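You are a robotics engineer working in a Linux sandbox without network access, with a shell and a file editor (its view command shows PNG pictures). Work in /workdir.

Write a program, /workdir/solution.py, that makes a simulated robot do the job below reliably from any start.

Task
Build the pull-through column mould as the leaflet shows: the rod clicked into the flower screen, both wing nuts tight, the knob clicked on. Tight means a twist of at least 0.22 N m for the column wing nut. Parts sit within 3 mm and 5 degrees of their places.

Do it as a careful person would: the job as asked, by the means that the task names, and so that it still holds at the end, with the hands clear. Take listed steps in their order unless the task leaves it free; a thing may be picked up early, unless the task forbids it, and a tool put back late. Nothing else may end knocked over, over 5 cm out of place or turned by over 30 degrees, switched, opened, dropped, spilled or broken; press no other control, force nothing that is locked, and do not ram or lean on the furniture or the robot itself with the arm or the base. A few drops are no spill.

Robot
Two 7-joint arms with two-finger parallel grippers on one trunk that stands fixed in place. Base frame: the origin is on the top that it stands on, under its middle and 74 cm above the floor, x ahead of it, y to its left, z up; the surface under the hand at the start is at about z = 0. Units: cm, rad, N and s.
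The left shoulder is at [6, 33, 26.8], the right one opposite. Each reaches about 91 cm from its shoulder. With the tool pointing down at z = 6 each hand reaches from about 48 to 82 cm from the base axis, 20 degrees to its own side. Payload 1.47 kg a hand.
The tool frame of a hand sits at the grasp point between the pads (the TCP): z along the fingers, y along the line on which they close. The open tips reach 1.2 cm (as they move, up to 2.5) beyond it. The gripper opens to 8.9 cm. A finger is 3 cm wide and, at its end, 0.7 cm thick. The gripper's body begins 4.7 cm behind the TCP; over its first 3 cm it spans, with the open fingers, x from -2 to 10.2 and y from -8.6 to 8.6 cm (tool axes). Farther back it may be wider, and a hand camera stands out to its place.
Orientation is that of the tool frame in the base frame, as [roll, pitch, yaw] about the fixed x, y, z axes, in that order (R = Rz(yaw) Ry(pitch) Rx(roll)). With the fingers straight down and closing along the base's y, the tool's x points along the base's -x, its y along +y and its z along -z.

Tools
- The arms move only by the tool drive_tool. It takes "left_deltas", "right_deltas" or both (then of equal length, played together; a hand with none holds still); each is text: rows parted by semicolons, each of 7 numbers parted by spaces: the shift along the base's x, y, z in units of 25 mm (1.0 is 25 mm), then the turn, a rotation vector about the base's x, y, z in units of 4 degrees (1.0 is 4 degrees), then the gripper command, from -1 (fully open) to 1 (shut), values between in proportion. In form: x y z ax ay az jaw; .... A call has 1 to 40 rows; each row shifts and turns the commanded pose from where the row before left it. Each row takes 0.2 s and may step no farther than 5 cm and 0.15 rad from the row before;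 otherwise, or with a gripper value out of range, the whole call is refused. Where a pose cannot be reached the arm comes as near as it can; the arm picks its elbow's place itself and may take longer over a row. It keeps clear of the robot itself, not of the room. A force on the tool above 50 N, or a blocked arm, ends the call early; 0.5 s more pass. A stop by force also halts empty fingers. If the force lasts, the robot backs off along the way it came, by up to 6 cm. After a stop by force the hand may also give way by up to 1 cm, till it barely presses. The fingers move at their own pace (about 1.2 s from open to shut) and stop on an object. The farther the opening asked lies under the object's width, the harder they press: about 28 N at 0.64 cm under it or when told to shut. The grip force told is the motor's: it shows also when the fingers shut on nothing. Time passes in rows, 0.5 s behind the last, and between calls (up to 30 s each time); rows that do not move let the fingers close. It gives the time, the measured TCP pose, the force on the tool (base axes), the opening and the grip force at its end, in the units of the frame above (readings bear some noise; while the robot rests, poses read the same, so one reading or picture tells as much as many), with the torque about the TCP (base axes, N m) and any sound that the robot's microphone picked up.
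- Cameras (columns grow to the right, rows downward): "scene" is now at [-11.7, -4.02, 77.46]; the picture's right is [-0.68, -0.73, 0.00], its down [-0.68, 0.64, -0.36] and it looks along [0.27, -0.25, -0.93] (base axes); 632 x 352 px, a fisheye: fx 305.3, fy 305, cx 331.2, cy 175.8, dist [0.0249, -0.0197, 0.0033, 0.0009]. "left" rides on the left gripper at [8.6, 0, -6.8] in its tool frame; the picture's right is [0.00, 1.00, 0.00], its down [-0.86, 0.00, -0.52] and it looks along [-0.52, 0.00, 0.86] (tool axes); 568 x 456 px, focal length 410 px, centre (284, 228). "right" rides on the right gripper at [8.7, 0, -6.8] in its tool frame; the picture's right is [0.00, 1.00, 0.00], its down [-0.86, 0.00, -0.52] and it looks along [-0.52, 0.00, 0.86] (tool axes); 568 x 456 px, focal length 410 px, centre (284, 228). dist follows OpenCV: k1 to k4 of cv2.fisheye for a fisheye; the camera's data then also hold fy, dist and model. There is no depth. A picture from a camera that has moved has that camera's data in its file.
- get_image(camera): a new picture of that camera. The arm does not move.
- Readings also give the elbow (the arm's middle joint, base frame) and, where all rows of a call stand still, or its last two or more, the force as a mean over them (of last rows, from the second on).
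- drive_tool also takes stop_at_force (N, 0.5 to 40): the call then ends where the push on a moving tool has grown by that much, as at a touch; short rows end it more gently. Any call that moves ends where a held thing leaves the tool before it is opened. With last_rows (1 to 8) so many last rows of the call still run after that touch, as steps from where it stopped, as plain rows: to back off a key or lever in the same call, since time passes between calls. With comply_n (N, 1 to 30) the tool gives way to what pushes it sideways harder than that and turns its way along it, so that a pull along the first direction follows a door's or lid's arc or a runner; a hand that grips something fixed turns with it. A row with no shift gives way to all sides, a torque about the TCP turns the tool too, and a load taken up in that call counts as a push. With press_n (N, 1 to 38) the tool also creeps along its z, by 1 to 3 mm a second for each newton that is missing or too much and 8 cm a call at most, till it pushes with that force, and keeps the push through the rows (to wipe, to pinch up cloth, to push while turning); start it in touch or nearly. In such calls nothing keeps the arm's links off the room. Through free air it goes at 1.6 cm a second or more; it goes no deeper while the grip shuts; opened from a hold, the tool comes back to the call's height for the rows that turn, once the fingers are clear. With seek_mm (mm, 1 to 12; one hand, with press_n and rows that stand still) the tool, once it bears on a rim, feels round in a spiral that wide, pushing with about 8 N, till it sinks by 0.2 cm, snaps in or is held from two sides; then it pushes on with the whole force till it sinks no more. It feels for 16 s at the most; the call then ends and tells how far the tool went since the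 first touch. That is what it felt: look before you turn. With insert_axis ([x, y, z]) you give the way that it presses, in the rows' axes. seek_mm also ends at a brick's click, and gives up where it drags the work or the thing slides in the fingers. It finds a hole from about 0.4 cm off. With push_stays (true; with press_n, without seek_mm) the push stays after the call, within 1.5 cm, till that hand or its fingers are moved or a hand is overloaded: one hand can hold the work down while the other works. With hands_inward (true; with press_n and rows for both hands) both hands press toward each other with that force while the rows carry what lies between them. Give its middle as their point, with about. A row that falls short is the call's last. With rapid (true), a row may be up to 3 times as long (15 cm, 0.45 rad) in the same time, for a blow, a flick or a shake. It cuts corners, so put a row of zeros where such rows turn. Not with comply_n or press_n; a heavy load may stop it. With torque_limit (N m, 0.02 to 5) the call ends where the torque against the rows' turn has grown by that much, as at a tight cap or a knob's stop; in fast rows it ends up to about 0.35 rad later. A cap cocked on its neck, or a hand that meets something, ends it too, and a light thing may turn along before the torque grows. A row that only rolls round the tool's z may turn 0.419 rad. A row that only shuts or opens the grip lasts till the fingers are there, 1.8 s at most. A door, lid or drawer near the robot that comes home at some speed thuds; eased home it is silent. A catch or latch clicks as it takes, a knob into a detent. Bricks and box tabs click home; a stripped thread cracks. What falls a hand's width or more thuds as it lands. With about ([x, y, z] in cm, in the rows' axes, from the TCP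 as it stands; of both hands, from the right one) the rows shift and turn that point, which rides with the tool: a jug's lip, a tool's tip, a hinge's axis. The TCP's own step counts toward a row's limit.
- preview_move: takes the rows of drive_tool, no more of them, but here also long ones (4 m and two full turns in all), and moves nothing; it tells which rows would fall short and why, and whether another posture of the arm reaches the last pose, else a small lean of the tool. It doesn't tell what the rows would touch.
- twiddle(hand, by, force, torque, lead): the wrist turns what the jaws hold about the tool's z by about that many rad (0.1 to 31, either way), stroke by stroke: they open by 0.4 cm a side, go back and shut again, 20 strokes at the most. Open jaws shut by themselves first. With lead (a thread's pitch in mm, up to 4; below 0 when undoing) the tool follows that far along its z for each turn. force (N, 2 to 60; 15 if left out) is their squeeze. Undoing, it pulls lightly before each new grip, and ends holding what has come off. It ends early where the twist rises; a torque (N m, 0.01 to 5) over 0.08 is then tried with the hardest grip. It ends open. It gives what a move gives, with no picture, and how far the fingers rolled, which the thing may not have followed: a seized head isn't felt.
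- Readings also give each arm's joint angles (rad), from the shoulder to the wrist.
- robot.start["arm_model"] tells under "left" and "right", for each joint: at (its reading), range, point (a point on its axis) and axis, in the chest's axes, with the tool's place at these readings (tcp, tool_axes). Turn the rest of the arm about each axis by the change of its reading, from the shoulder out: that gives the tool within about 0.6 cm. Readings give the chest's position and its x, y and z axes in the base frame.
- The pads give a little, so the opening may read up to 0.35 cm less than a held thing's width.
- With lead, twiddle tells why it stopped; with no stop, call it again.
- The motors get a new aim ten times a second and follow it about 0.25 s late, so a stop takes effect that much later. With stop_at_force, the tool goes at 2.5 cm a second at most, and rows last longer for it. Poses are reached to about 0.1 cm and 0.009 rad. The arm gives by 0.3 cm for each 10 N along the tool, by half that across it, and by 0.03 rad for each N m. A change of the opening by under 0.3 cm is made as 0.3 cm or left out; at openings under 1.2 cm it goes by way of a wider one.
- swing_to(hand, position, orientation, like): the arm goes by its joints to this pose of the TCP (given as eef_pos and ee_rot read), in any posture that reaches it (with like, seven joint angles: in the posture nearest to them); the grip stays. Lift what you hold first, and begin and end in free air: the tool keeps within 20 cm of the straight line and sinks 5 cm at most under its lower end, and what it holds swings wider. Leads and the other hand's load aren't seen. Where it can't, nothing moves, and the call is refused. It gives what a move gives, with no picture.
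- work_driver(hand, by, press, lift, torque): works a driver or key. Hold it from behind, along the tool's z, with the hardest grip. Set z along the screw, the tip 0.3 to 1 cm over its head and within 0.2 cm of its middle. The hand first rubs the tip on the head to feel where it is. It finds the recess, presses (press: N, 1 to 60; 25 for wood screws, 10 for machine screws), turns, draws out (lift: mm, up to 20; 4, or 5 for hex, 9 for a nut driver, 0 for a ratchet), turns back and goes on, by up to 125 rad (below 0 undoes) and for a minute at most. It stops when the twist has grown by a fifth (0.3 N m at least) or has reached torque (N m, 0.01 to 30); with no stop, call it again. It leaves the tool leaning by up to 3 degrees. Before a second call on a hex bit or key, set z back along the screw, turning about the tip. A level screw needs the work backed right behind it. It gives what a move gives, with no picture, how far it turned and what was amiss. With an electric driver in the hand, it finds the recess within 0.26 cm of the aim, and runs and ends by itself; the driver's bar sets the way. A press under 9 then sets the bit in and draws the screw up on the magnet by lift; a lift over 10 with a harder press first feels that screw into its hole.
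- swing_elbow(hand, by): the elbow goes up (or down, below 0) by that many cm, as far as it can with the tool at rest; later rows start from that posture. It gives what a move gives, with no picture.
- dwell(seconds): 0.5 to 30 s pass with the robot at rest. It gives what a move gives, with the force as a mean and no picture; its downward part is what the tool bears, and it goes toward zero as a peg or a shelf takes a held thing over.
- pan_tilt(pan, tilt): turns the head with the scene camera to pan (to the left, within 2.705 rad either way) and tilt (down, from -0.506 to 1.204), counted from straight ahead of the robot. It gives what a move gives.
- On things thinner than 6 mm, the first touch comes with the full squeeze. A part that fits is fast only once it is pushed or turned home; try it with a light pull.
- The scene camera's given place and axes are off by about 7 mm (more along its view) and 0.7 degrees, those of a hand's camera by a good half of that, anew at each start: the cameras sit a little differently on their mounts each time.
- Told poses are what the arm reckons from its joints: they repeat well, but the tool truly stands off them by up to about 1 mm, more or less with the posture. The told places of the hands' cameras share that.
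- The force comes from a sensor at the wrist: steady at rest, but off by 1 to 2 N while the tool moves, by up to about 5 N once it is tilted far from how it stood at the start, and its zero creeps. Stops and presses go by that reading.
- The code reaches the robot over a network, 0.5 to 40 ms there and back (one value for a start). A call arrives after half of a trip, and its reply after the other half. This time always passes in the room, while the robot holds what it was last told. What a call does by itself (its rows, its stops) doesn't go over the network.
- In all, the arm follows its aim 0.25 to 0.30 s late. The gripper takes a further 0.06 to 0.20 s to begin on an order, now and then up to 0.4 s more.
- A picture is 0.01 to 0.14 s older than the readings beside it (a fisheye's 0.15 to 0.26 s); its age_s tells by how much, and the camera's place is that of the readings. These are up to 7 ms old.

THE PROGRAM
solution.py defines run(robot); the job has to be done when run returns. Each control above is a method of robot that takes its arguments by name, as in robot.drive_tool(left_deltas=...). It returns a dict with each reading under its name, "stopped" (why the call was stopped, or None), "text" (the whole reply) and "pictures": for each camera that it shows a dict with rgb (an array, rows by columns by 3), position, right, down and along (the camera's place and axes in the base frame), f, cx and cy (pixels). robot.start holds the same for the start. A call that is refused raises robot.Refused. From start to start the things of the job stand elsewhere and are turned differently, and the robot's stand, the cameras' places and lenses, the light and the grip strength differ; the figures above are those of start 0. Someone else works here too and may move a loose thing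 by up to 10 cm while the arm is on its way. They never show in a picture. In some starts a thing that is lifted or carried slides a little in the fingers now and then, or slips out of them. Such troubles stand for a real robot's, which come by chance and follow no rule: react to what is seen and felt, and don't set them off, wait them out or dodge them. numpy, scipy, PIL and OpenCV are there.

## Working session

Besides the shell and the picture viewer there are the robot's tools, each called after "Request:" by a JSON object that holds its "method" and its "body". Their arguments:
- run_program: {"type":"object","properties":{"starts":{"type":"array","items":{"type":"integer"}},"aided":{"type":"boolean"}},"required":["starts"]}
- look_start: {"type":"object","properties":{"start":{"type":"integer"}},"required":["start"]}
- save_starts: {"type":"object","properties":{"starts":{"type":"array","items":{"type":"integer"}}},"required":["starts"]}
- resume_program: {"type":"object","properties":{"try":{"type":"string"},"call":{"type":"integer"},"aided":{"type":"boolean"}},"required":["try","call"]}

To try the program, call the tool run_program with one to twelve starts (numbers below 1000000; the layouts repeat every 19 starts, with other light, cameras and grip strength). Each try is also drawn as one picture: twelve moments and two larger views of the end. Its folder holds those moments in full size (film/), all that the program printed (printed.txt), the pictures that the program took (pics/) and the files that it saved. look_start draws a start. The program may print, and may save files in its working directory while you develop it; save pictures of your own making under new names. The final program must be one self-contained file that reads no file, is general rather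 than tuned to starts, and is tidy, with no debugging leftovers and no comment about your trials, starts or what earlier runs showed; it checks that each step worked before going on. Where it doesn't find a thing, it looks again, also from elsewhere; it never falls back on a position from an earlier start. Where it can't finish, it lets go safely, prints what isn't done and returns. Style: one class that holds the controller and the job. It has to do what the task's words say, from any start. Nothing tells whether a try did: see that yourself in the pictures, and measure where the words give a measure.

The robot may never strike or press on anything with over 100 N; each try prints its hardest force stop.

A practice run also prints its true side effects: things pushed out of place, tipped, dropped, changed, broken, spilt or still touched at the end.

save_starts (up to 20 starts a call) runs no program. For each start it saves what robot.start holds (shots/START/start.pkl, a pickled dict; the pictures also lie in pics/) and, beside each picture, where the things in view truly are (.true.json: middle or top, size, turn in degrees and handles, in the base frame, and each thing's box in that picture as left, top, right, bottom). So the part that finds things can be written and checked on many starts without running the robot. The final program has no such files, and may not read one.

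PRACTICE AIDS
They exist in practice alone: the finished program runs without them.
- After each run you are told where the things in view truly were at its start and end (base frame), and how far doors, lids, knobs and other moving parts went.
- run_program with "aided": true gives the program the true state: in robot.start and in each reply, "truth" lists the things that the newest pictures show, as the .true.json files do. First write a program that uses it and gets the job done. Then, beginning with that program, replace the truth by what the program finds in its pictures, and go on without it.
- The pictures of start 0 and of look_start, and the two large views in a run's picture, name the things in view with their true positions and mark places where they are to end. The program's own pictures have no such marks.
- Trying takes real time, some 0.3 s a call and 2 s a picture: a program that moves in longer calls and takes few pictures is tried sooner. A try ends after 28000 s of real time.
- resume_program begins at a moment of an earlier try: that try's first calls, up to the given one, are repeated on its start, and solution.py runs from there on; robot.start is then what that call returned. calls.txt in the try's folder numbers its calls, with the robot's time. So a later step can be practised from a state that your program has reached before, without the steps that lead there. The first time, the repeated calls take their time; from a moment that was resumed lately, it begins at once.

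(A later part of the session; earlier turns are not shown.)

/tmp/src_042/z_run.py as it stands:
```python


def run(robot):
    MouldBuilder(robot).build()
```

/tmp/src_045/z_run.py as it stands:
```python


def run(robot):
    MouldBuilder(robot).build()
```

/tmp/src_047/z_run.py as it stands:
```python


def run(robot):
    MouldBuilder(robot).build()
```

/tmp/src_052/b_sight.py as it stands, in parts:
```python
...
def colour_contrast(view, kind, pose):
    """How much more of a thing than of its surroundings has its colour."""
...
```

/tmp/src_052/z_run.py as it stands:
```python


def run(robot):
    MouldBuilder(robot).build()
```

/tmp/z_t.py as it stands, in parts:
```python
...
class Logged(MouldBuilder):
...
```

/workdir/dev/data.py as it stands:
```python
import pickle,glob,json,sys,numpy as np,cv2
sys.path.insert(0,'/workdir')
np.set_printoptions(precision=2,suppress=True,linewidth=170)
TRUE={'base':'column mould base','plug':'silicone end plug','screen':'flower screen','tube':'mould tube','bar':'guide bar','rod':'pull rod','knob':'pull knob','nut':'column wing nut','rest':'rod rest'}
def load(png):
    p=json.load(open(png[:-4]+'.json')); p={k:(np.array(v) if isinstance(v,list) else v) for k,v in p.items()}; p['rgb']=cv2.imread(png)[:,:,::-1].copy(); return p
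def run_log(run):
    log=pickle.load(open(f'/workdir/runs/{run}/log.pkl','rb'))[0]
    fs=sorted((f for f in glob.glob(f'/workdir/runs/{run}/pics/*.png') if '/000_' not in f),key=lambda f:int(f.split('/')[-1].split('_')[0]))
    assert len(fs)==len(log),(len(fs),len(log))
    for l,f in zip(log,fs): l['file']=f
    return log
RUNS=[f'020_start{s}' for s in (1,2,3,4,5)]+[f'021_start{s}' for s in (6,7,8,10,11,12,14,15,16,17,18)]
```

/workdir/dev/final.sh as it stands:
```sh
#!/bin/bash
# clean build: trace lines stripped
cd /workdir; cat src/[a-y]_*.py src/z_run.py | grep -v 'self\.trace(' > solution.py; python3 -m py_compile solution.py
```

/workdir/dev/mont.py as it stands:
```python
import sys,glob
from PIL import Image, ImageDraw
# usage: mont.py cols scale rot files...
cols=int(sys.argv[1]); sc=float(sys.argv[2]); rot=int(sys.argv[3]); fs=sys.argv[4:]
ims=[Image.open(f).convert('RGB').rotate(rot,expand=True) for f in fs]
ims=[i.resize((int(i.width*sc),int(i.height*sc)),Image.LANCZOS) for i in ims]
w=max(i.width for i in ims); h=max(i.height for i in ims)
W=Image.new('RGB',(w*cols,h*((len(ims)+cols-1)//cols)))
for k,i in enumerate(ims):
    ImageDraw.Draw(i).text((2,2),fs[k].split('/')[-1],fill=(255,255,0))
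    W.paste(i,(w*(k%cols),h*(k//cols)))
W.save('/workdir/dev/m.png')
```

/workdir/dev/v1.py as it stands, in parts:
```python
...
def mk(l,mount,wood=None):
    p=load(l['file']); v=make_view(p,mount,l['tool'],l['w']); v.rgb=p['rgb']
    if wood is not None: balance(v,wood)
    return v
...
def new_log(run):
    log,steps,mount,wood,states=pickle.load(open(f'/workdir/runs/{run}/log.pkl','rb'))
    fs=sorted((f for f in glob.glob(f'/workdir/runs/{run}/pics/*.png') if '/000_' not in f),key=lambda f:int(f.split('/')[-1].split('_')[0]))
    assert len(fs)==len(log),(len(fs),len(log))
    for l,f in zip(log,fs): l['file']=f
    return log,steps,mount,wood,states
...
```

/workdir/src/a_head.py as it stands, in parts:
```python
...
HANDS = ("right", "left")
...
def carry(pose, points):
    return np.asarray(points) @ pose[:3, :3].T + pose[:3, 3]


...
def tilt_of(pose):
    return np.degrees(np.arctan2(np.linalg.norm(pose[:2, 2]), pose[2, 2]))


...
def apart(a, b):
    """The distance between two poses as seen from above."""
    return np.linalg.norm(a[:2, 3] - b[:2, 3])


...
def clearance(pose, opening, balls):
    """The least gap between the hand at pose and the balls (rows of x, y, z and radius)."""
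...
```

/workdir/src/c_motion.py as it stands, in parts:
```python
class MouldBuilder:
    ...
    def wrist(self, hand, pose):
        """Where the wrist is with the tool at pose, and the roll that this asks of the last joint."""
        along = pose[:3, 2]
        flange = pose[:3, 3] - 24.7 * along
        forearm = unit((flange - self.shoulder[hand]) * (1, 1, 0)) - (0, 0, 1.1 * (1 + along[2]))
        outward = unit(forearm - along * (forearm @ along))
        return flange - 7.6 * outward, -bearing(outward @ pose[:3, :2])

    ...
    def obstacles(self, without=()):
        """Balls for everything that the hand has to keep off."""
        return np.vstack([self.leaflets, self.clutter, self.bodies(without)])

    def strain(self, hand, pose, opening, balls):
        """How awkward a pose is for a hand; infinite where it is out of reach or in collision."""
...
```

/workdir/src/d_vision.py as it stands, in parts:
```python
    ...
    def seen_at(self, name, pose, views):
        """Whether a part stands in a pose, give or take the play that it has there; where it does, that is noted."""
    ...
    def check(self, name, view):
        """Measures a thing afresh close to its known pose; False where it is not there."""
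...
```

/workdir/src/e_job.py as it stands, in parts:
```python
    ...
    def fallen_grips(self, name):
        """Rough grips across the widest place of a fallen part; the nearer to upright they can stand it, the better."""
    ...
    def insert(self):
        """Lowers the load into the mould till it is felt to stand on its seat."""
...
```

```bash
cd /workdir && cat > dev/t65.py <<'EOF'
# the screen as seen with the rod over it
from v1 import *
out=[]
for r in sorted(sum([glob.glob(f'/workdir/runs/{p}*') for p in sys.argv[1:]],[])):
    r=r.split('/')[-1]; log,steps,mount,wood,states=new_log(r)
    L=[l for l in log if l['load'] and l['load'][0]=='rod' and apart(l['tool'],l['poses']['base'])<1 and l['tool'][2,3]<23.5]
    for l in L[-1:]:
        m=Logged.__new__(Logged); m.hand=l['hand']; m.poses=dict(l['poses']); m.fitted=['plug','screen']; m.tool=lambda h=None:l['tool']; m.steps=[{}]
        m.load=SimpleNamespace(name='rod',pose=l['load'][1]); v=mk(l,mount[m.hand],wood[m.hand])
        m.check('base',v); p=m.poses['screen']; ok=m.seen_at('screen',p,[v]); t=m.steps[-1]['trace'][-1]
        out.append(f"{r[-3:]}:{int(ok)},{t[2]:.2f},{apart(t[3],p):.2f},{colour_contrast(v,'screen',t[3]):.1f}")
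print(*out)
EOF
python3 dev/t65.py 042 046 055
```

```text
100:1,0.82,0.07,0.7 101:1,0.79,0.03,0.7 102:1,0.79,0.05,0.7 103:1,0.74,0.09,0.7 104:1,0.81,0.05,0.6 105:1,0.80,0.02,0.7 106:1,0.79,0.05,0.7 107:1,0.72,0.03,0.7 108:1,0.77,0.07,0.7 109:1,0.82,0.06,0.6 110:1,0.75,0.03,0.7 111:1,0.75,0.05,0.7 124:1,0.76,0.00,0.7 125:1,0.80,0.02,0.7 126:1,0.81,0.05,0.7 127:1,0.83,0.00,0.7 128:1,0.83,0.03,0.6 129:1,0.77,0.04,0.7 130:1,0.74,0.07,0.7 131:1,0.76,0.00,0.7 132:1,0.78,0.05,0.7 133:1,0.83,0.05,0.7 134:1,0.77,0.03,0.7 135:1,0.76,0.05,0.7 118:1,0.80,0.03,0.7 120:1,0.74,0.01,0.7 137:1,0.85,0.06,0.6 139:0,0.40,0.50,0.7 156:1,0.78,0.10,0.7 158:1,0.78,0.10,0.7 rt4:1,0.82,0.03,0.7 t42:1,0.80,0.02,0.7
```

```bash
cd /workdir && cat > /tmp/t66.py <<'EOF'
import sys; sys.path.insert(0,'/workdir/dev')
from v1 import *
np.set_printoptions(precision=2,suppress=True)
log,steps,mount,wood,states=new_log('055_start139')
m=Logged.__new__(Logged); vars(m).update(pickle.loads(states[-1][2])); m.steps=[{}]
p=m.poses['rod']; print(states[-1][:2],p[:3,3],carry(p,(0,0,17)),tilt_of(p))
balls=m.obstacles(['rod']); G=list(m.fallen_grips('rod')); print(len(G))
for g in G[::max(1,len(G)//25)]:
    t=p@g.pose
    print(g.style,round(tilt_of(t)),t[:3,3],'gap',round(clearance(t,g.opening,balls),1),round(clearance(t,g.opening,m.columns),1),[(round(np.linalg.norm(m.wrist(h,t)[0]-m.shoulder[h])),round(m.wrist(h,t)[1]),round(m.strain(h,t,g.opening,balls),1)) for h in HANDS])
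EOF
python3 /tmp/t66.py | sed 's/np.float64//g'; python3 dev/mont.py 1 1.6 0 runs/055_start139/film/11_*
```

```text
Traceback (most recent call last):
  File "/tmp/t66.py", line 5, in <module>
    m=Logged.__new__(Logged); vars(m).update(pickle.loads(states[-1][2])); m.steps=[{}]
                                             ~~~~~~~~~~~~^^^^^^^^^^^^^^^
AttributeError: Can't get attribute 'Refused' on <module '__main__' from '/tmp/t66.py'>
```

View /workdir/dev/m.png

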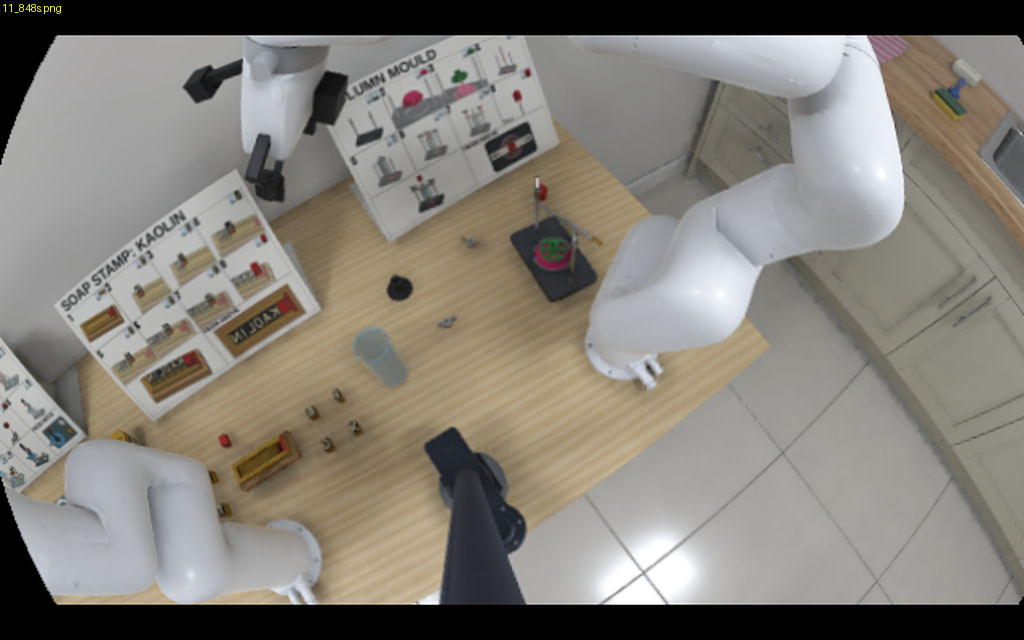

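```bash
cd /workdir && dev/final.sh && awk 'length>120' solution.py | wc -l; grep -c trace solution.py; rm -rf /tmp/src_056; cp -r src /tmp/src_056; python3 -m pyflakes solution.py 2>&1 | head
```

```text
0
0
python3.13: No module named pyflakes
```

Request:
{"method": "run_program", "body": {"starts": [160,161,162,163,164,165,166,168,175,177,194,213]}}

```text
start 160: the program ran to its end; ended at 815 s after 600 calls; force stops 0; side effects: none; picture: runs/056_start160/film.png
truly, at the start (base frame, cm): column mould base middle [34.0, -26.9, 8.5], turned -108.0 degrees; silicone end plug middle [9.8, -11.2, 1.0], turned 79.0 degrees; flower screen middle [13.7, -25.2, 1.1], turned -65.0 degrees; mould tube middle [30.2, 3.7, 6.0], turned 36.0 degrees; guide bar middle [46.1, -37.6, 0.6], turned 98.0 degrees; pull rod middle [42.7, -10.4, 9.0], turned -97.0 degrees; pull knob middle [16.5, -17.6, 1.4], turned 12.0 degrees; column wing nut middle [23.1, -31.5, 1.0], turned -96.0 degrees; column wing nut middle [32.2, -40.5, 1.0], turned 16.0 degrees; rod rest middle [42.7, -10.4, 1.8], turned -97.0 degrees; column mould leaflet middle [59.8, -25.2, 13.3], turned -91.0 degrees; soap stamp leaflet middle [51.7, 28.5, 13.3], turned -90.0 degrees; letter e block middle [24.8, 17.0, 1.2], turned -90.0 degrees; letter k block middle [18.3, 11.5, 1.2], turned 90.0 degrees; letter o block middle [18.3, 17.0, 1.2], turned -90.0 degrees
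truly, at the end (base frame, cm): column mould base middle [33.8, -26.9, 8.5], turned -111.0 degrees; silicone end plug middle [33.9, -26.9, 2.4], turned -77.0 degrees; flower screen middle [33.8, -26.9, 4.2], turned -131.0 degrees; mould tube middle [33.9, -26.9, 7.8], turned 45.0 degrees; guide bar middle [33.8, -26.9, 14.4], turned -111.0 degrees; pull rod middle [33.8, -26.9, 12.3], turned -120.0 degrees; pull knob middle [33.8, -26.9, 20.8], turned -38.0 degrees; column wing nut middle [36.0, -21.3, 16.0], turned 123.0 degrees; column wing nut middle [31.7, -32.5, 16.0], turned -86.0 degrees; column mould leaflet middle [59.8, -25.2, 13.3], turned -91.0 degrees; blender stand base middle [31.8, 89.7, 1.5], turned -90.0 degrees; rod rest middle [42.7, -10.4, 1.8], turned -97.0 degrees; stand blender shaft middle [21.8, 110.0, 9.0], turned -90.0 degrees
The mould is built.

start 161: the program ran to its end; ended at 881 s after 662 calls; force stops 0; side effects: none; picture: runs/056_start161/film.png
truly, at the start (base frame, cm): column mould base middle [19.9, -8.6, 8.5], turned -100.0 degrees; silicone end plug middle [35.4, -21.9, 1.0], turned -57.0 degrees; flower screen middle [44.8, -29.6, 1.1], turned -70.0 degrees; mould tube middle [36.8, 15.3, 6.0], turned 87.0 degrees; guide bar middle [29.5, -30.4, 0.6], turned -172.0 degrees; pull rod middle [45.1, 0.5, 9.0], turned -103.0 degrees; pull knob middle [46.4, -11.6, 1.4], turned 79.0 degrees; column wing nut middle [44.8, -5.2, 1.0], turned -16.0 degrees; rod rest middle [45.1, 0.5, 1.8], turned -103.0 degrees; column mould leaflet middle [63.8, -13.1, 13.3], turned -89.0 degrees; letter i block middle [29.8, 26.5, 1.2], turned -90.0 degrees
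truly, at the end (base frame, cm): column mould base middle [19.9, -8.6, 8.5], turned -102.0 degrees; silicone end plug middle [20.0, -8.7, 2.4], turned 36.0 degrees; flower screen middle [19.9, -8.7, 4.2], turned -157.0 degrees; mould tube middle [20.0, -8.6, 7.8], turned 142.0 degrees; guide bar middle [20.0, -8.6, 14.4], turned -102.0 degrees; pull rod middle [19.9, -8.7, 12.3], turned -86.0 degrees; pull knob middle [19.9, -8.7, 20.8], turned 81.0 degrees; column wing nut middle [18.6, -14.5, 16.0], turned -32.0 degrees; column wing nut middle [21.2, -2.8, 16.0], turned -17.0 degrees
Trying again: the tube slipped out of the fingers.
The mould is built.

start 162: the program ran to its end; ended at 828 s after 633 calls; force stops 0; side effects: none; picture: runs/056_start162/film.png
truly, at the start (base frame, cm): column mould base middle [33.2, -33.9, 8.5], turned -81.0 degrees; silicone end plug middle [25.8, -4.3, 1.0], turned 100.0 degrees; flower screen middle [51.7, -4.6, 1.1], turned -75.0 degrees; mould tube middle [37.9, -16.2, 6.0], turned -31.0 degrees; guide bar middle [13.3, -52.9, 0.6], turned 29.0 degrees; pull rod middle [47.1, -13.6, 9.0], turned -75.0 degrees; pull knob middle [24.9, -50.8, 1.4], turned -23.0 degrees; column wing nut middle [33.5, -53.8, 1.0], turned 1.0 degrees; column wing nut middle [19.8, -33.8, 1.0], turned -173.0 degrees; rod rest middle [47.1, -13.6, 1.8], turned -75.0 degrees; letter i block middle [29.8, 6.5, 1.2], turned -90.0 degrees; soap stamp leaflet middle [56.7, 23.5, 13.3], turned -90.0 degrees; letter e block middle [29.8, 12.0, 1.2], turned -90.0 degrees; letter k block middle [23.3, 6.5, 1.2], turned 90.0 degrees; column mould leaflet middle [62.6, -31.8, 13.3], turned -93.0 degrees; letter o block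 middle [23.3, 12.0, 1.2], turned -90.0 degrees
truly, at the end (base frame, cm): column mould base middle [33.0, -33.9, 8.5], turned -85.0 degrees; silicone end plug middle [33.0, -33.9, 2.4], turned 104.0 degrees; flower screen middle [32.9, -33.9, 4.2], turned -130.0 degrees; mould tube middle [33.0, -34.0, 7.8], turned -131.0 degrees; guide bar middle [33.0, -33.9, 14.4], turned 95.0 degrees; pull rod middle [32.9, -33.9, 12.3], turned -115.0 degrees; pull knob middle [32.9, -33.9, 20.8], turned 27.0 degrees; column wing nut middle [33.5, -39.9, 16.0], turned -102.0 degrees; column wing nut middle [32.4, -28.0, 16.0], turned -16.0 degrees; column mould leaflet middle [62.6, -31.8, 13.3], turned -93.0 degrees; blender stand base middle [36.8, 84.8, 1.5], turned -90.0 degrees; rod rest middle [47.1, -13.6, 1.8], turned -75.0 degrees
The mould is built.

start 163: the program ran to its end; ended at 773 s after 576 calls; force stops 0; side effects: none; picture: runs/056_start163/film.png
truly, at the start (base frame, cm): column mould base middle [30.4, -7.0, 8.5], turned 177.0 degrees; silicone end plug middle [28.8, 18.6, 1.0], turned 90.0 degrees; flower screen middle [19.0, 10.9, 1.1], turned -81.0 degrees; mould tube middle [49.2, -9.6, 6.0], turned -78.0 degrees; guide bar middle [30.0, -21.1, 0.6], turned 48.0 degrees; pull rod middle [34.0, 7.7, 9.0], turned -125.0 degrees; pull knob middle [43.2, -28.0, 1.4], turned 73.0 degrees; column wing nut middle [39.8, -21.4, 1.0], turned 51.0 degrees; column wing nut middle [50.2, -20.8, 1.0], turned -64.0 degrees; column mould leaflet middle [64.2, -10.0, 13.3], turned -90.0 degrees; rod rest middle [34.0, 7.7, 1.8], turned -125.0 degrees; letter k block middle [23.3, 26.5, 1.2], turned 90.0 degrees; letter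 e block middle [29.8, 32.0, 1.2], turned -90.0 degrees
truly, at the end (base frame, cm): column mould base middle [30.5, -7.1, 8.5], turned 173.0 degrees; silicone end plug middle [30.5, -7.1, 2.4], turned 52.0 degrees; flower screen middle [30.4, -7.1, 4.2], turned -134.0 degrees; mould tube middle [30.5, -7.1, 7.8], turned -115.0 degrees; guide bar middle [30.4, -7.1, 14.4], turned -7.0 degrees; pull rod middle [30.4, -7.1, 12.3], turned -156.0 degrees; pull knob middle [30.4, -7.1, 20.8], turned 111.0 degrees; column wing nut middle [24.5, -6.3, 16.0], turned -25.0 degrees; column wing nut middle [36.4, -7.9, 16.0], turned 140.0 degrees; rod rest middle [34.0, 7.7, 1.8], turned -125.0 degrees; kaolin dose jar middle [36.3, 71.5, 2.8], turned -90.0 degrees; column mould leaflet middle [64.2, -10.0, 13.3], turned -90.0 degrees
Trying again: the plug slipped out of the fingers.
The mould is built.

start 164: the program ran to its end; ended at 999 s after 730 calls; force stops 0; side effects: none; picture: runs/056_start164/film.png
truly, at the start (base frame, cm): column mould base middle [37.2, -27.3, 8.5], turned -141.0 degrees; silicone end plug middle [18.6, -14.2, 1.0], turned 10.0 degrees; flower screen middle [20.2, 4.7, 1.1], turned -68.0 degrees; mould tube middle [43.5, -3.3, 6.0], turned 85.0 degrees; guide bar middle [21.9, -28.1, 0.6], turned -78.0 degrees; pull rod middle [33.8, -10.0, 9.0], turned -116.0 degrees; pull knob middle [45.4, -14.9, 1.4], turned 163.0 degrees; column wing nut middle [37.8, -43.8, 1.0], turned 51.0 degrees; rod rest middle [33.8, -10.0, 1.8], turned -116.0 degrees; column mould leaflet middle [64.2, -20.8, 13.3], turned -88.0 degrees; letter i block middle [29.8, 16.5, 1.2], turned -90.0 degrees; letter k block middle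 [23.3, 16.5, 1.2], turned 90.0 degrees; letter e block middle [29.8, 22.0, 1.2], turned -90.0 degrees
truly, at the end (base frame, cm): column mould base middle [37.3, -27.3, 8.5], turned -143.0 degrees; silicone end plug middle [37.2, -27.3, 2.4], turned 25.0 degrees; flower screen middle [37.2, -27.3, 4.2], turned -76.0 degrees; mould tube middle [37.2, -27.3, 7.8], turned -154.0 degrees; guide bar middle [37.2, -27.3, 14.4], turned -143.0 degrees; pull rod middle [37.2, -27.3, 12.3], turned -157.0 degrees; pull knob middle [37.2, -27.3, 20.8], turned 141.0 degrees; column wing nut middle [32.4, -30.9, 16.0], turned -76.0 degrees; column wing nut middle [42.1, -23.8, 16.0], turned -74.0 degrees; column mould leaflet middle [64.2, -20.8, 13.3], turned -88.0 degrees; rod rest middle [33.8, -10.0, 1.8], turned -116.0 degrees; blender stand base middle [36.8, 94.8, 1.5], turned -90.0 degrees
Trying again: the tube slipped out of the fingers.
Trying again: the tube slipped out of the fingers.
The mould is built.

start 165: the program ran to its end; ended at 936 s after 650 calls; force stops 0; side effects: none; picture: runs/056_start165/film.png
truly, at the start (base frame, cm): column mould base middle [34.3, -7.4, 8.5], turned -5.0 degrees; silicone end plug middle [18.1, 1.6, 1.0], turned -73.0 degrees; flower screen middle [33.7, -26.7, 1.1], turned -29.0 degrees; mould tube middle [19.5, 16.2, 6.0], turned 159.0 degrees; guide bar middle [40.3, -22.3, 0.6], turned 91.0 degrees; pull rod middle [38.6, 8.4, 9.0], turned -78.0 degrees; pull knob middle [15.6, -13.1, 1.4], turned -141.0 degrees; column wing nut middle [44.7, -34.8, 1.0], turned 119.0 degrees; column wing nut middle [45.8, -24.6, 1.0], turned -172.0 degrees; column mould leaflet middle [59.2,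 -10.0, 13.3], turned -90.0 degrees; rod rest middle [38.6, 8.4, 1.8], turned -78.0 degrees
truly, at the end (base frame, cm): column mould base middle [34.3, -7.4, 8.5], turned -7.0 degrees; silicone end plug middle [34.3, -7.5, 2.4], turned -110.0 degrees; flower screen middle [34.3, -7.4, 4.2], turned -21.0 degrees; mould tube middle [34.3, -7.4, 7.8], turned 92.0 degrees; guide bar middle [34.3, -7.4, 14.4], turned 173.0 degrees; pull rod middle [34.3, -7.4, 12.3], turned -85.0 degrees; pull knob middle [34.3, -7.4, 20.8], turned -163.0 degrees; column wing nut middle [28.3, -6.7, 16.0], turned 162.0 degrees; column wing nut middle [40.2, -8.2, 16.0], turned 122.0 degrees; column mould leaflet middle [59.2, -10.0, 13.3], turned -90.0 degrees; rod rest middle [38.6, 8.4, 1.8], turned -78.0 degrees; oats dose jar middle [39.8, 71.5, 2.8], turned -90.0 degrees
The mould is built.

start 166: the program ran to its end; ended at 862 s after 637 calls; force stops 0; side effects: none; picture: runs/056_start166/film.png
truly, at the start (base frame, cm): column mould base middle [16.7, -8.4, 8.5], turned -153.0 degrees; silicone end plug middle [19.2, 9.8, 1.0], turned 56.0 degrees; flower screen middle [34.6, 12.4, 1.1], turned -66.0 degrees; mould tube middle [35.1, -0.2, 6.0], turned -136.0 degrees; guide bar middle [20.6, -23.3, 0.6], turned 176.0 degrees; pull rod middle [44.2, -3.9, 9.0], turned -78.0 degrees; pull knob middle [39.2, -14.3, 1.4], turned 18.0 degrees; column wing nut middle [42.4, -20.1, 1.0], turned 47.0 degrees; column wing nut middle [24.4, -32.3, 1.0], turned 49.0 degrees; rod rest middle [44.2, -3.9, 1.8], turned -78.0 degrees; column mould leaflet middle [59.7, -15.1, 13.3], turned -89.0 degrees; letter i block middle [24.8, 21.5, 1.2], turned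 -90.0 degrees; soap stamp leaflet middle [51.7, 38.5, 13.3], turned -90.0 degrees; letter e block middle [24.8, 27.0, 1.2], turned -90.0 degrees; letter k block middle [18.3, 21.5, 1.2], turned 90.0 degrees
truly, at the end (base frame, cm): column mould base middle [16.7, -8.4, 8.5], turned -155.0 degrees; silicone end plug middle [16.7, -8.4, 2.4], turned 36.0 degrees; flower screen middle [16.7, -8.4, 4.2], turned -71.0 degrees; mould tube middle [16.7, -8.3, 7.8], turned -171.0 degrees; guide bar middle [16.7, -8.4, 14.4], turned -156.0 degrees; pull rod middle [16.7, -8.4, 12.3], turned -53.0 degrees; pull knob middle [16.7, -8.4, 20.8], turned -2.0 degrees; column wing nut middle [22.2, -5.9, 16.0], turned -23.0 degrees; column wing nut middle [11.3, -10.9, 16.0], turned -5.0 degrees
The mould is built.

start 168: the program ran to its end; ended at 775 s after 581 calls; force stops 0; side effects: none; picture: runs/056_start168/film.png
truly, at the start (base frame, cm): column mould base middle [36.1, -9.2, 8.5], turned 2.0 degrees; silicone end plug middle [21.1, -0.6, 1.0], turned -124.0 degrees; flower screen middle [35.3, 4.7, 1.1], turned 48.0 degrees; mould tube middle [42.0, 15.5, 6.0], turned 159.0 degrees; guide bar middle [55.6, -31.3, 0.6], turned 10.0 degrees; pull rod middle [45.7, 2.1, 9.0], turned -100.0 degrees; pull knob middle [43.3, -19.5, 1.4], turned 83.0 degrees; column wing nut middle [18.8, -15.7, 1.0], turned -118.0 degrees; column wing nut middle [30.4, -27.7, 1.0], turned 41.0 degrees; column mould leaflet middle [61.5, -5.2, 13.3], turned -91.0 degrees; rod rest middle [45.7, 2.1, 1.8], turned -100.0 degrees; letter k block middle [23.3, 26.5, 1.2], turned 90.0 degrees; letter e block middle [29.8, 32.0, 1.2], turned -90.0 degrees
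truly, at the end (base frame, cm): column mould base middle [36.4, -9.9, 8.5], turned -6.0 degrees; silicone end plug middle [36.4, -9.9, 2.4], turned -160.0 degrees; flower screen middle [36.3, -10.0, 4.2], turned 58.0 degrees; mould tube middle [36.4, -10.0, 7.8], turned 109.0 degrees; guide bar middle [36.4, -9.9, 14.4], turned -6.0 degrees; pull rod middle [36.3, -10.0, 12.3], turned -120.0 degrees; pull knob middle [36.3, -10.0, 20.8], turned -177.0 degrees; column wing nut middle [30.4, -9.3, 16.0], turned 140.0 degrees; column wing nut middle [42.3, -10.5, 16.0], turned -54.0 degrees; column mould leaflet middle [61.5, -5.2, 13.3], turned -91.0 degrees; rod rest middle [45.7, 2.1, 1.8], turned -100.0 degrees; kaolin dose jar middle [36.3, 71.5, 2.8], turned -90.0 degrees
The mould is built.

start 175: the program ran to its end; ended at 1313 s after 911 calls; force stops 0; side effects: none; picture: runs/056_start175/film.png
truly, at the start (base frame, cm): column mould base middle [13.1, -14.5, 8.5], turned 170.0 degrees; silicone end plug middle [32.7, 6.2, 1.0], turned -44.0 degrees; flower screen middle [38.8, -18.8, 1.1], turned -66.0 degrees; mould tube middle [18.0, 12.1, 6.0], turned 114.0 degrees; guide bar middle [37.3, -38.6, 0.6], turned -165.0 degrees; pull rod middle [32.9, -3.1, 9.0], turned -114.0 degrees; column wing nut middle [33.1, -28.3, 1.0], turned 115.0 degrees; column wing nut middle [17.3, -29.9, 1.0], turned 95.0 degrees; column mould leaflet middle [58.5, -12.1, 13.3], turned -92.0 degrees; rod rest middle [32.9, -3.1, 1.8], turned -114.0 degrees; letter k block middle [18.3, 21.5, 1.2], turned 90.0 degrees
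truly, at the end (base frame, cm): column mould base middle [13.1, -14.5, 8.5], turned 167.0 degrees; silicone end plug middle [13.1, -14.5, 2.4], turned -42.0 degrees; flower screen middle [13.1, -14.5, 4.2], turned -48.0 degrees; mould tube middle [13.0, -14.5, 7.8], turned 72.0 degrees; guide bar middle [13.1, -14.4, 14.4], turned 167.0 degrees; pull rod middle [13.1, -14.5, 12.3], turned -137.0 degrees; pull knob middle [13.1, -14.5, 20.8], turned -91.0 degrees; column wing nut middle [7.3, -13.1, 16.0], turned -178.0 degrees; column wing nut middle [18.9, -15.9, 16.0], turned -30.0 degrees; rod rest middle [32.9, -3.1, 1.8], turned -114.0 degrees; blender stand base middle [31.8, 99.7, 1.5], turned -90.0 degrees
Trying again: the second nut slipped out of the fingers.
Trying again: the second nut slipped out of the fingers.
The mould is built.

start 177: the program ran to its end; ended at 824 s after 619 calls; force stops 0; side effects: none; picture: runs/056_start177/film.png
truly, at the start (base frame, cm): column mould base middle [26.5, -33.4, 8.5], turned 174.0 degrees; silicone end plug middle [12.1, -16.0, 1.0], turned 86.0 degrees; flower screen middle [33.9, 2.4, 1.1], turned 98.0 degrees; mould tube middle [24.1, 1.6, 6.0], turned -114.0 degrees; pull rod middle [37.2, -6.9, 9.0], turned -126.0 degrees; pull knob middle [39.5, -39.3, 1.4], turned 133.0 degrees; column wing nut middle [37.9, -22.7, 1.0], turned 35.0 degrees; column wing nut middle [26.1, -10.8, 1.0], turned -98.0 degrees; rod rest middle [37.2, -6.9, 1.8], turned -126.0 degrees; soap stamp leaflet middle [51.7, 28.5, 13.3], turned -90.0 degrees; column mould leaflet middle [58.2, -30.3, 13.3], turned -87.0 degrees; letter i block middle [24.8, 11.5, 1.2], turned -90.0 degrees;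 letter e block middle [24.8, 17.0, 1.2], turned -90.0 degrees; letter k block middle [18.3, 11.5, 1.2], turned 90.0 degrees
truly, at the end (base frame, cm): column mould base middle [26.4, -34.3, 8.5], turned 162.0 degrees; silicone end plug middle [26.4, -34.3, 2.4], turned 84.0 degrees; flower screen middle [26.4, -34.4, 4.2], turned 91.0 degrees; mould tube middle [26.4, -34.3, 7.8], turned -102.0 degrees; guide bar middle [26.4, -34.4, 14.4], turned 162.0 degrees; pull rod middle [26.4, -34.4, 12.3], turned 173.0 degrees; pull knob middle [26.4, -34.4, 20.8], turned -170.0 degrees; column wing nut middle [32.1, -36.2, 16.0], turned -79.0 degrees; column wing nut middle [20.7, -32.5, 16.0], turned 82.0 degrees; blender stand base middle [31.8, 89.8, 1.5], turned -90.0 degrees; column mould leaflet middle [58.2, -30.3, 13.3], turned -87.0 degrees
Trying again: the second nut slipped out of the fingers.
The mould is built.

start 194: the program ran to its end; ended at 815 s after 825 calls; force stops 0; side effects: cm nut1 is still touched; picture: runs/056_start194/film.png
truly, at the start (base frame, cm): column mould base middle [13.1, -14.5, 8.5], turned 170.0 degrees; silicone end plug middle [32.7, 6.2, 1.0], turned -44.0 degrees; flower screen middle [38.8, -18.8, 1.1], turned -66.0 degrees; mould tube middle [18.0, 12.1, 6.0], turned 114.0 degrees; guide bar middle [37.3, -38.6, 0.6], turned -165.0 degrees; pull rod middle [32.9, -3.1, 9.0], turned -114.0 degrees; column wing nut middle [33.1, -28.3, 1.0], turned 115.0 degrees; column wing nut middle [17.3, -29.9, 1.0], turned 95.0 degrees; column mould leaflet middle [58.5, -12.1, 13.3], turned -92.0 degrees; rod rest middle [32.9, -3.1, 1.8], turned -114.0 degrees; letter e block middle [24.8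, 27.0, 1.2], turned -90.0 degrees; letter k block middle [18.3, 21.5, 1.2], turned 90.0 degrees
truly, at the end (base frame, cm): column mould base middle [13.0, -14.7, 8.5], turned 168.0 degrees; silicone end plug middle [13.0, -14.7, 2.4], turned -41.0 degrees; flower screen middle [13.0, -14.6, 4.2], turned -47.0 degrees; mould tube middle [13.0, -14.7, 7.8], turned -153.0 degrees; guide bar middle [12.9, -14.7, 14.4], turned 167.0 degrees; pull rod middle [13.0, -14.6, 12.3], turned -139.0 degrees; column wing nut middle [7.1, -13.4, 16.0], turned 146.0 degrees; column wing nut middle [13.8, -38.1, 2.6], turned 141.0 degrees; rod rest middle [32.9, -3.1, 1.8], turned -114.0 degrees; blender stand base middle [31.8, 99.7, 1.5], turned -90.0 degrees
Trying again: the left hand did not get to [ 17.8 -29.9   6.8].
Trying again: the right hand cannot bring the second nut to the mould.
Trying again: there is no room to put the second nut down.
Trying again: there is no room to put the second nut down.
Trying again: there is no room to put the second nut down.
Trying again: there is no room to put the second nut down.
Stopped: there is no room to put the second nut down. Not done: second nut, knob.
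The hand is not clear: there is no room to put the second nut down.

start 213: the program ran to its end; ended at 878 s after 643 calls; force stops 0; side effects: none; picture: runs/056_start213/film.png
truly, at the start (base frame, cm): column mould base middle [13.1, -14.5, 8.5], turned 170.0 degrees; silicone end plug middle [32.7, 6.2, 1.0], turned -44.0 degrees; flower screen middle [38.8, -18.8, 1.1], turned -66.0 degrees; mould tube middle [18.0, 12.1, 6.0], turned 114.0 degrees; guide bar middle [37.3, -38.6, 0.6], turned -165.0 degrees; pull rod middle [32.9, -3.1, 9.0], turned -114.0 degrees; column mould leaflet middle [58.5, -12.1, 13.3], turned -92.0 degrees; rod rest middle [32.9, -3.1, 1.8], turned -114.0 degrees
truly, at the end (base frame, cm): column mould base middle [13.1, -14.5, 8.5], turned 169.0 degrees; silicone end plug middle [13.1, -14.5, 2.4], turned -39.0 degrees; flower screen middle [13.1, -14.5, 4.2], turned -46.0 degrees; mould tube middle [13.1, -14.5, 7.8], turned -122.0 degrees; guide bar middle [13.1, -14.5, 14.4], turned 169.0 degrees; pull rod middle [13.1, -14.5, 12.3], turned -138.0 degrees; pull knob middle [13.1, -14.5, 20.8], turned -90.0 degrees; column wing nut middle [7.2, -13.3, 16.0], turned -176.0 degrees; column wing nut middle [19.0, -15.7, 16.0], turned -31.0 degrees; rod rest middle [32.9, -3.1, 1.8], turned -114.0 degrees; blender stand base middle [31.8, 99.7, 1.5], turned -90.0 degrees
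The mould is built.
```

View /workdir/runs/056_start194/film.png

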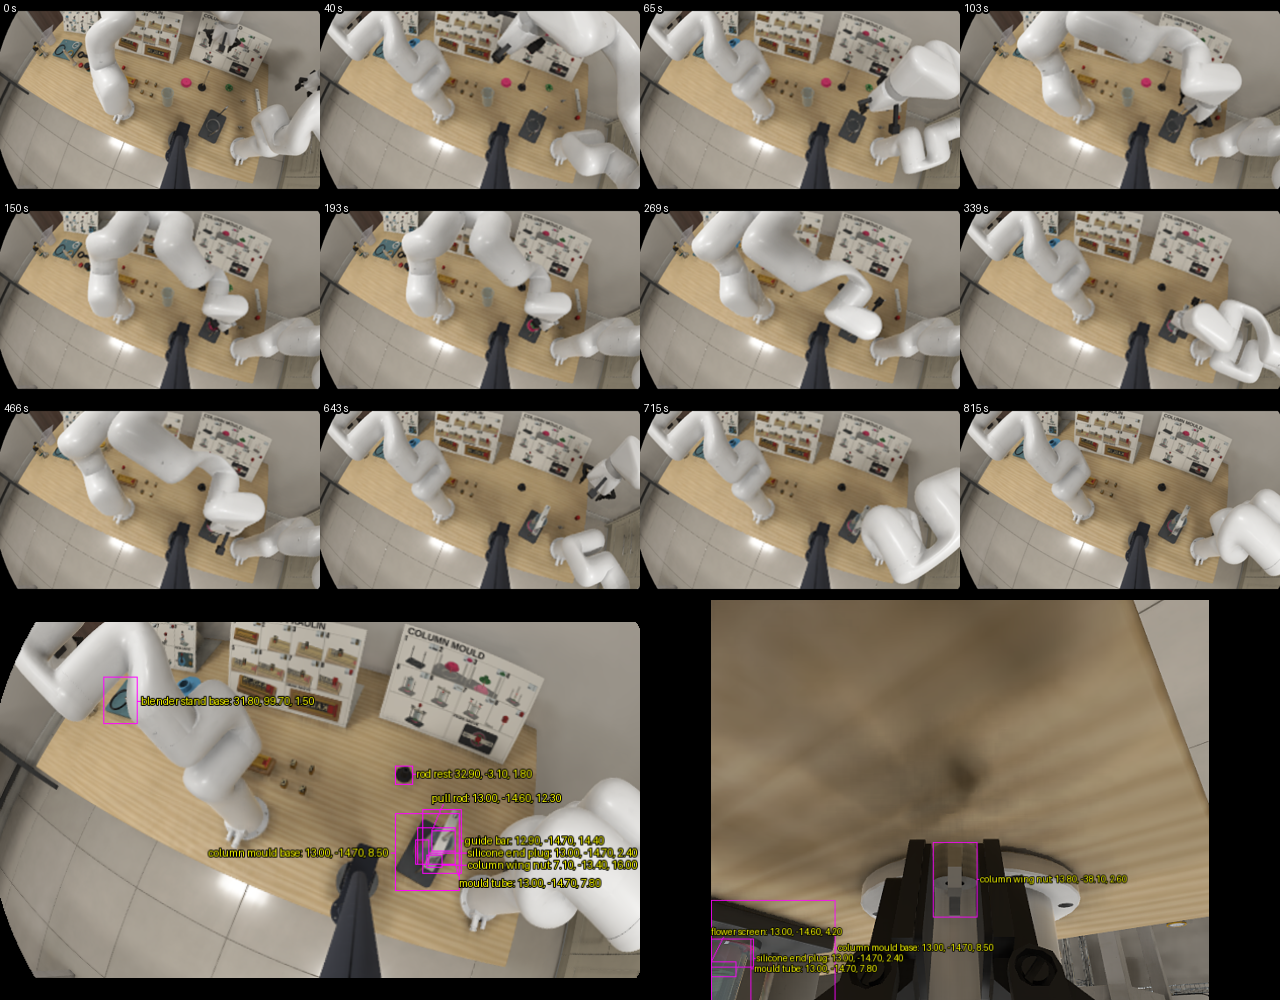

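```bash
cd /workdir && awk '$2>560 {printf "%s:%.1f%s ", $1, $2-p, ($4=="drive_tool"?"":"("substr($4,1,7)")"); } {p=$2}' runs/056_start194/calls.txt | sed 's/(preview)/P/g; s/:0.0(get_ima)/I/g;s/:0.1(get_ima)/I/g' | cut -c1-1800 | fold -w 200
```

```text
406:1.0 407:1.0 408:0.7 409:1.0 410:0.9 411:0.8 412:1.0 413:0.9 414:0.8 415:0.9 416:1.0 417:2.1 418:0.8 419:1.0 420:0.9 421:2.2 422:1.7 423:2.2 424:0.9 425:0.8 426I 427:0.4P 428:0.0P 429:1.1 430:2.2 4
31:1.6 432:2.1(swing_t) 433:1.6(swing_t) 434:1.6(swing_t) 435:2.4(swing_t) 436:0.7 437:2.3(swing_t) 438:1.6(swing_t) 439:2.4(swing_t) 440:1.7(swing_t) 441:3.6 442:0.9 443:1.6 444:0.8 445I 446:2.4 447:
0.8 448:0.7 449I 450:2.8 451:4.1 452:1.2(swing_e) 453:3.4 454:0.8 455I 456:3.4 457:0.8 458I 459:3.8 460:1.2(swing_e) 461:0.8 462:0.7 463I 464:3.8 465:1.3(swing_e) 466:0.8 467:0.7 468I 469:3.6P 470:1.4
 471:4.2 472:1.0(swing_e) 473:4.1 474:1.3(swing_e) 475:0.8 476I 477:4.7 478:1.3(swing_e) 479:1.0 480:1.3 481:0.8 482I 483:2.4 484:0.8 485:0.7 486I 487:2.8 488:4.2 489:4.7 490:0.8 491:0.7 492I 493:3.9 
494:0.7 495:0.8 496I 497:3.8 498:1.3(swing_e) 499:0.8 500:0.7 501I 502:3.4 503:1.2(swing_e) 504:0.8 505I 506:4.4P 507:0.0P 508:0.1P 509:1.4 510:4.1 511:1.1(swing_e) 512:2.9 513:0.8 514I 515:0.9 516:1.
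6 517:0.7 518:0.8 519:0.7 520I 521:1.8 522:1.6 523:1.1 524:4.6 525:1.3 526:1.4 527:0.8 528I 529:3.4 530:0.9(swing_e) 531:0.8 532:1.0(swing_e) 533:0.8 534I 535:2.8 536:4.2 537:1.3(swing_e) 538:3.5 539:
0.7 540I 541:3.8 542:0.7 543:0.8 544I 545:3.8 546:1.3(swing_e) 547:0.8 548:0.8 549I 550:3.8 551:1.1(swing_e) 552:0.8 553:0.7 554I 555:3.8P 556:0.0P 557:1.6 558:4.3 559:1.1(swing_e) 560:3.3 561:0.7 562
I 563:0.8 564:1.6 565:0.7 566:0.8 567I 568:1.5 569:1.2 570:0.7 571I 572:0.2P 573:0.1P 574:0.1P 575:0.0P 576:0.1P 577:0.0P 578:0.0P 579:0.1P 580:0.8 581:0.0P 582:0.1P 583:0.0P 584:0.1P 585:0.0P 586:0.1
P 587:0.1P 588:0.0P 589:0.1P 590:0.0P 591:0.1P 592:0.0P 593:0.1P 594:0.0P 595:0.1P 596:0.1P 597:0.0P 598:0.1P 599:0.0P 600:0.1P 601:0.0P 602:0.0P 603:0.1P 604:0.1P 605:0.0P 606:0.1P 607:0.0P 608:0.1P 
```

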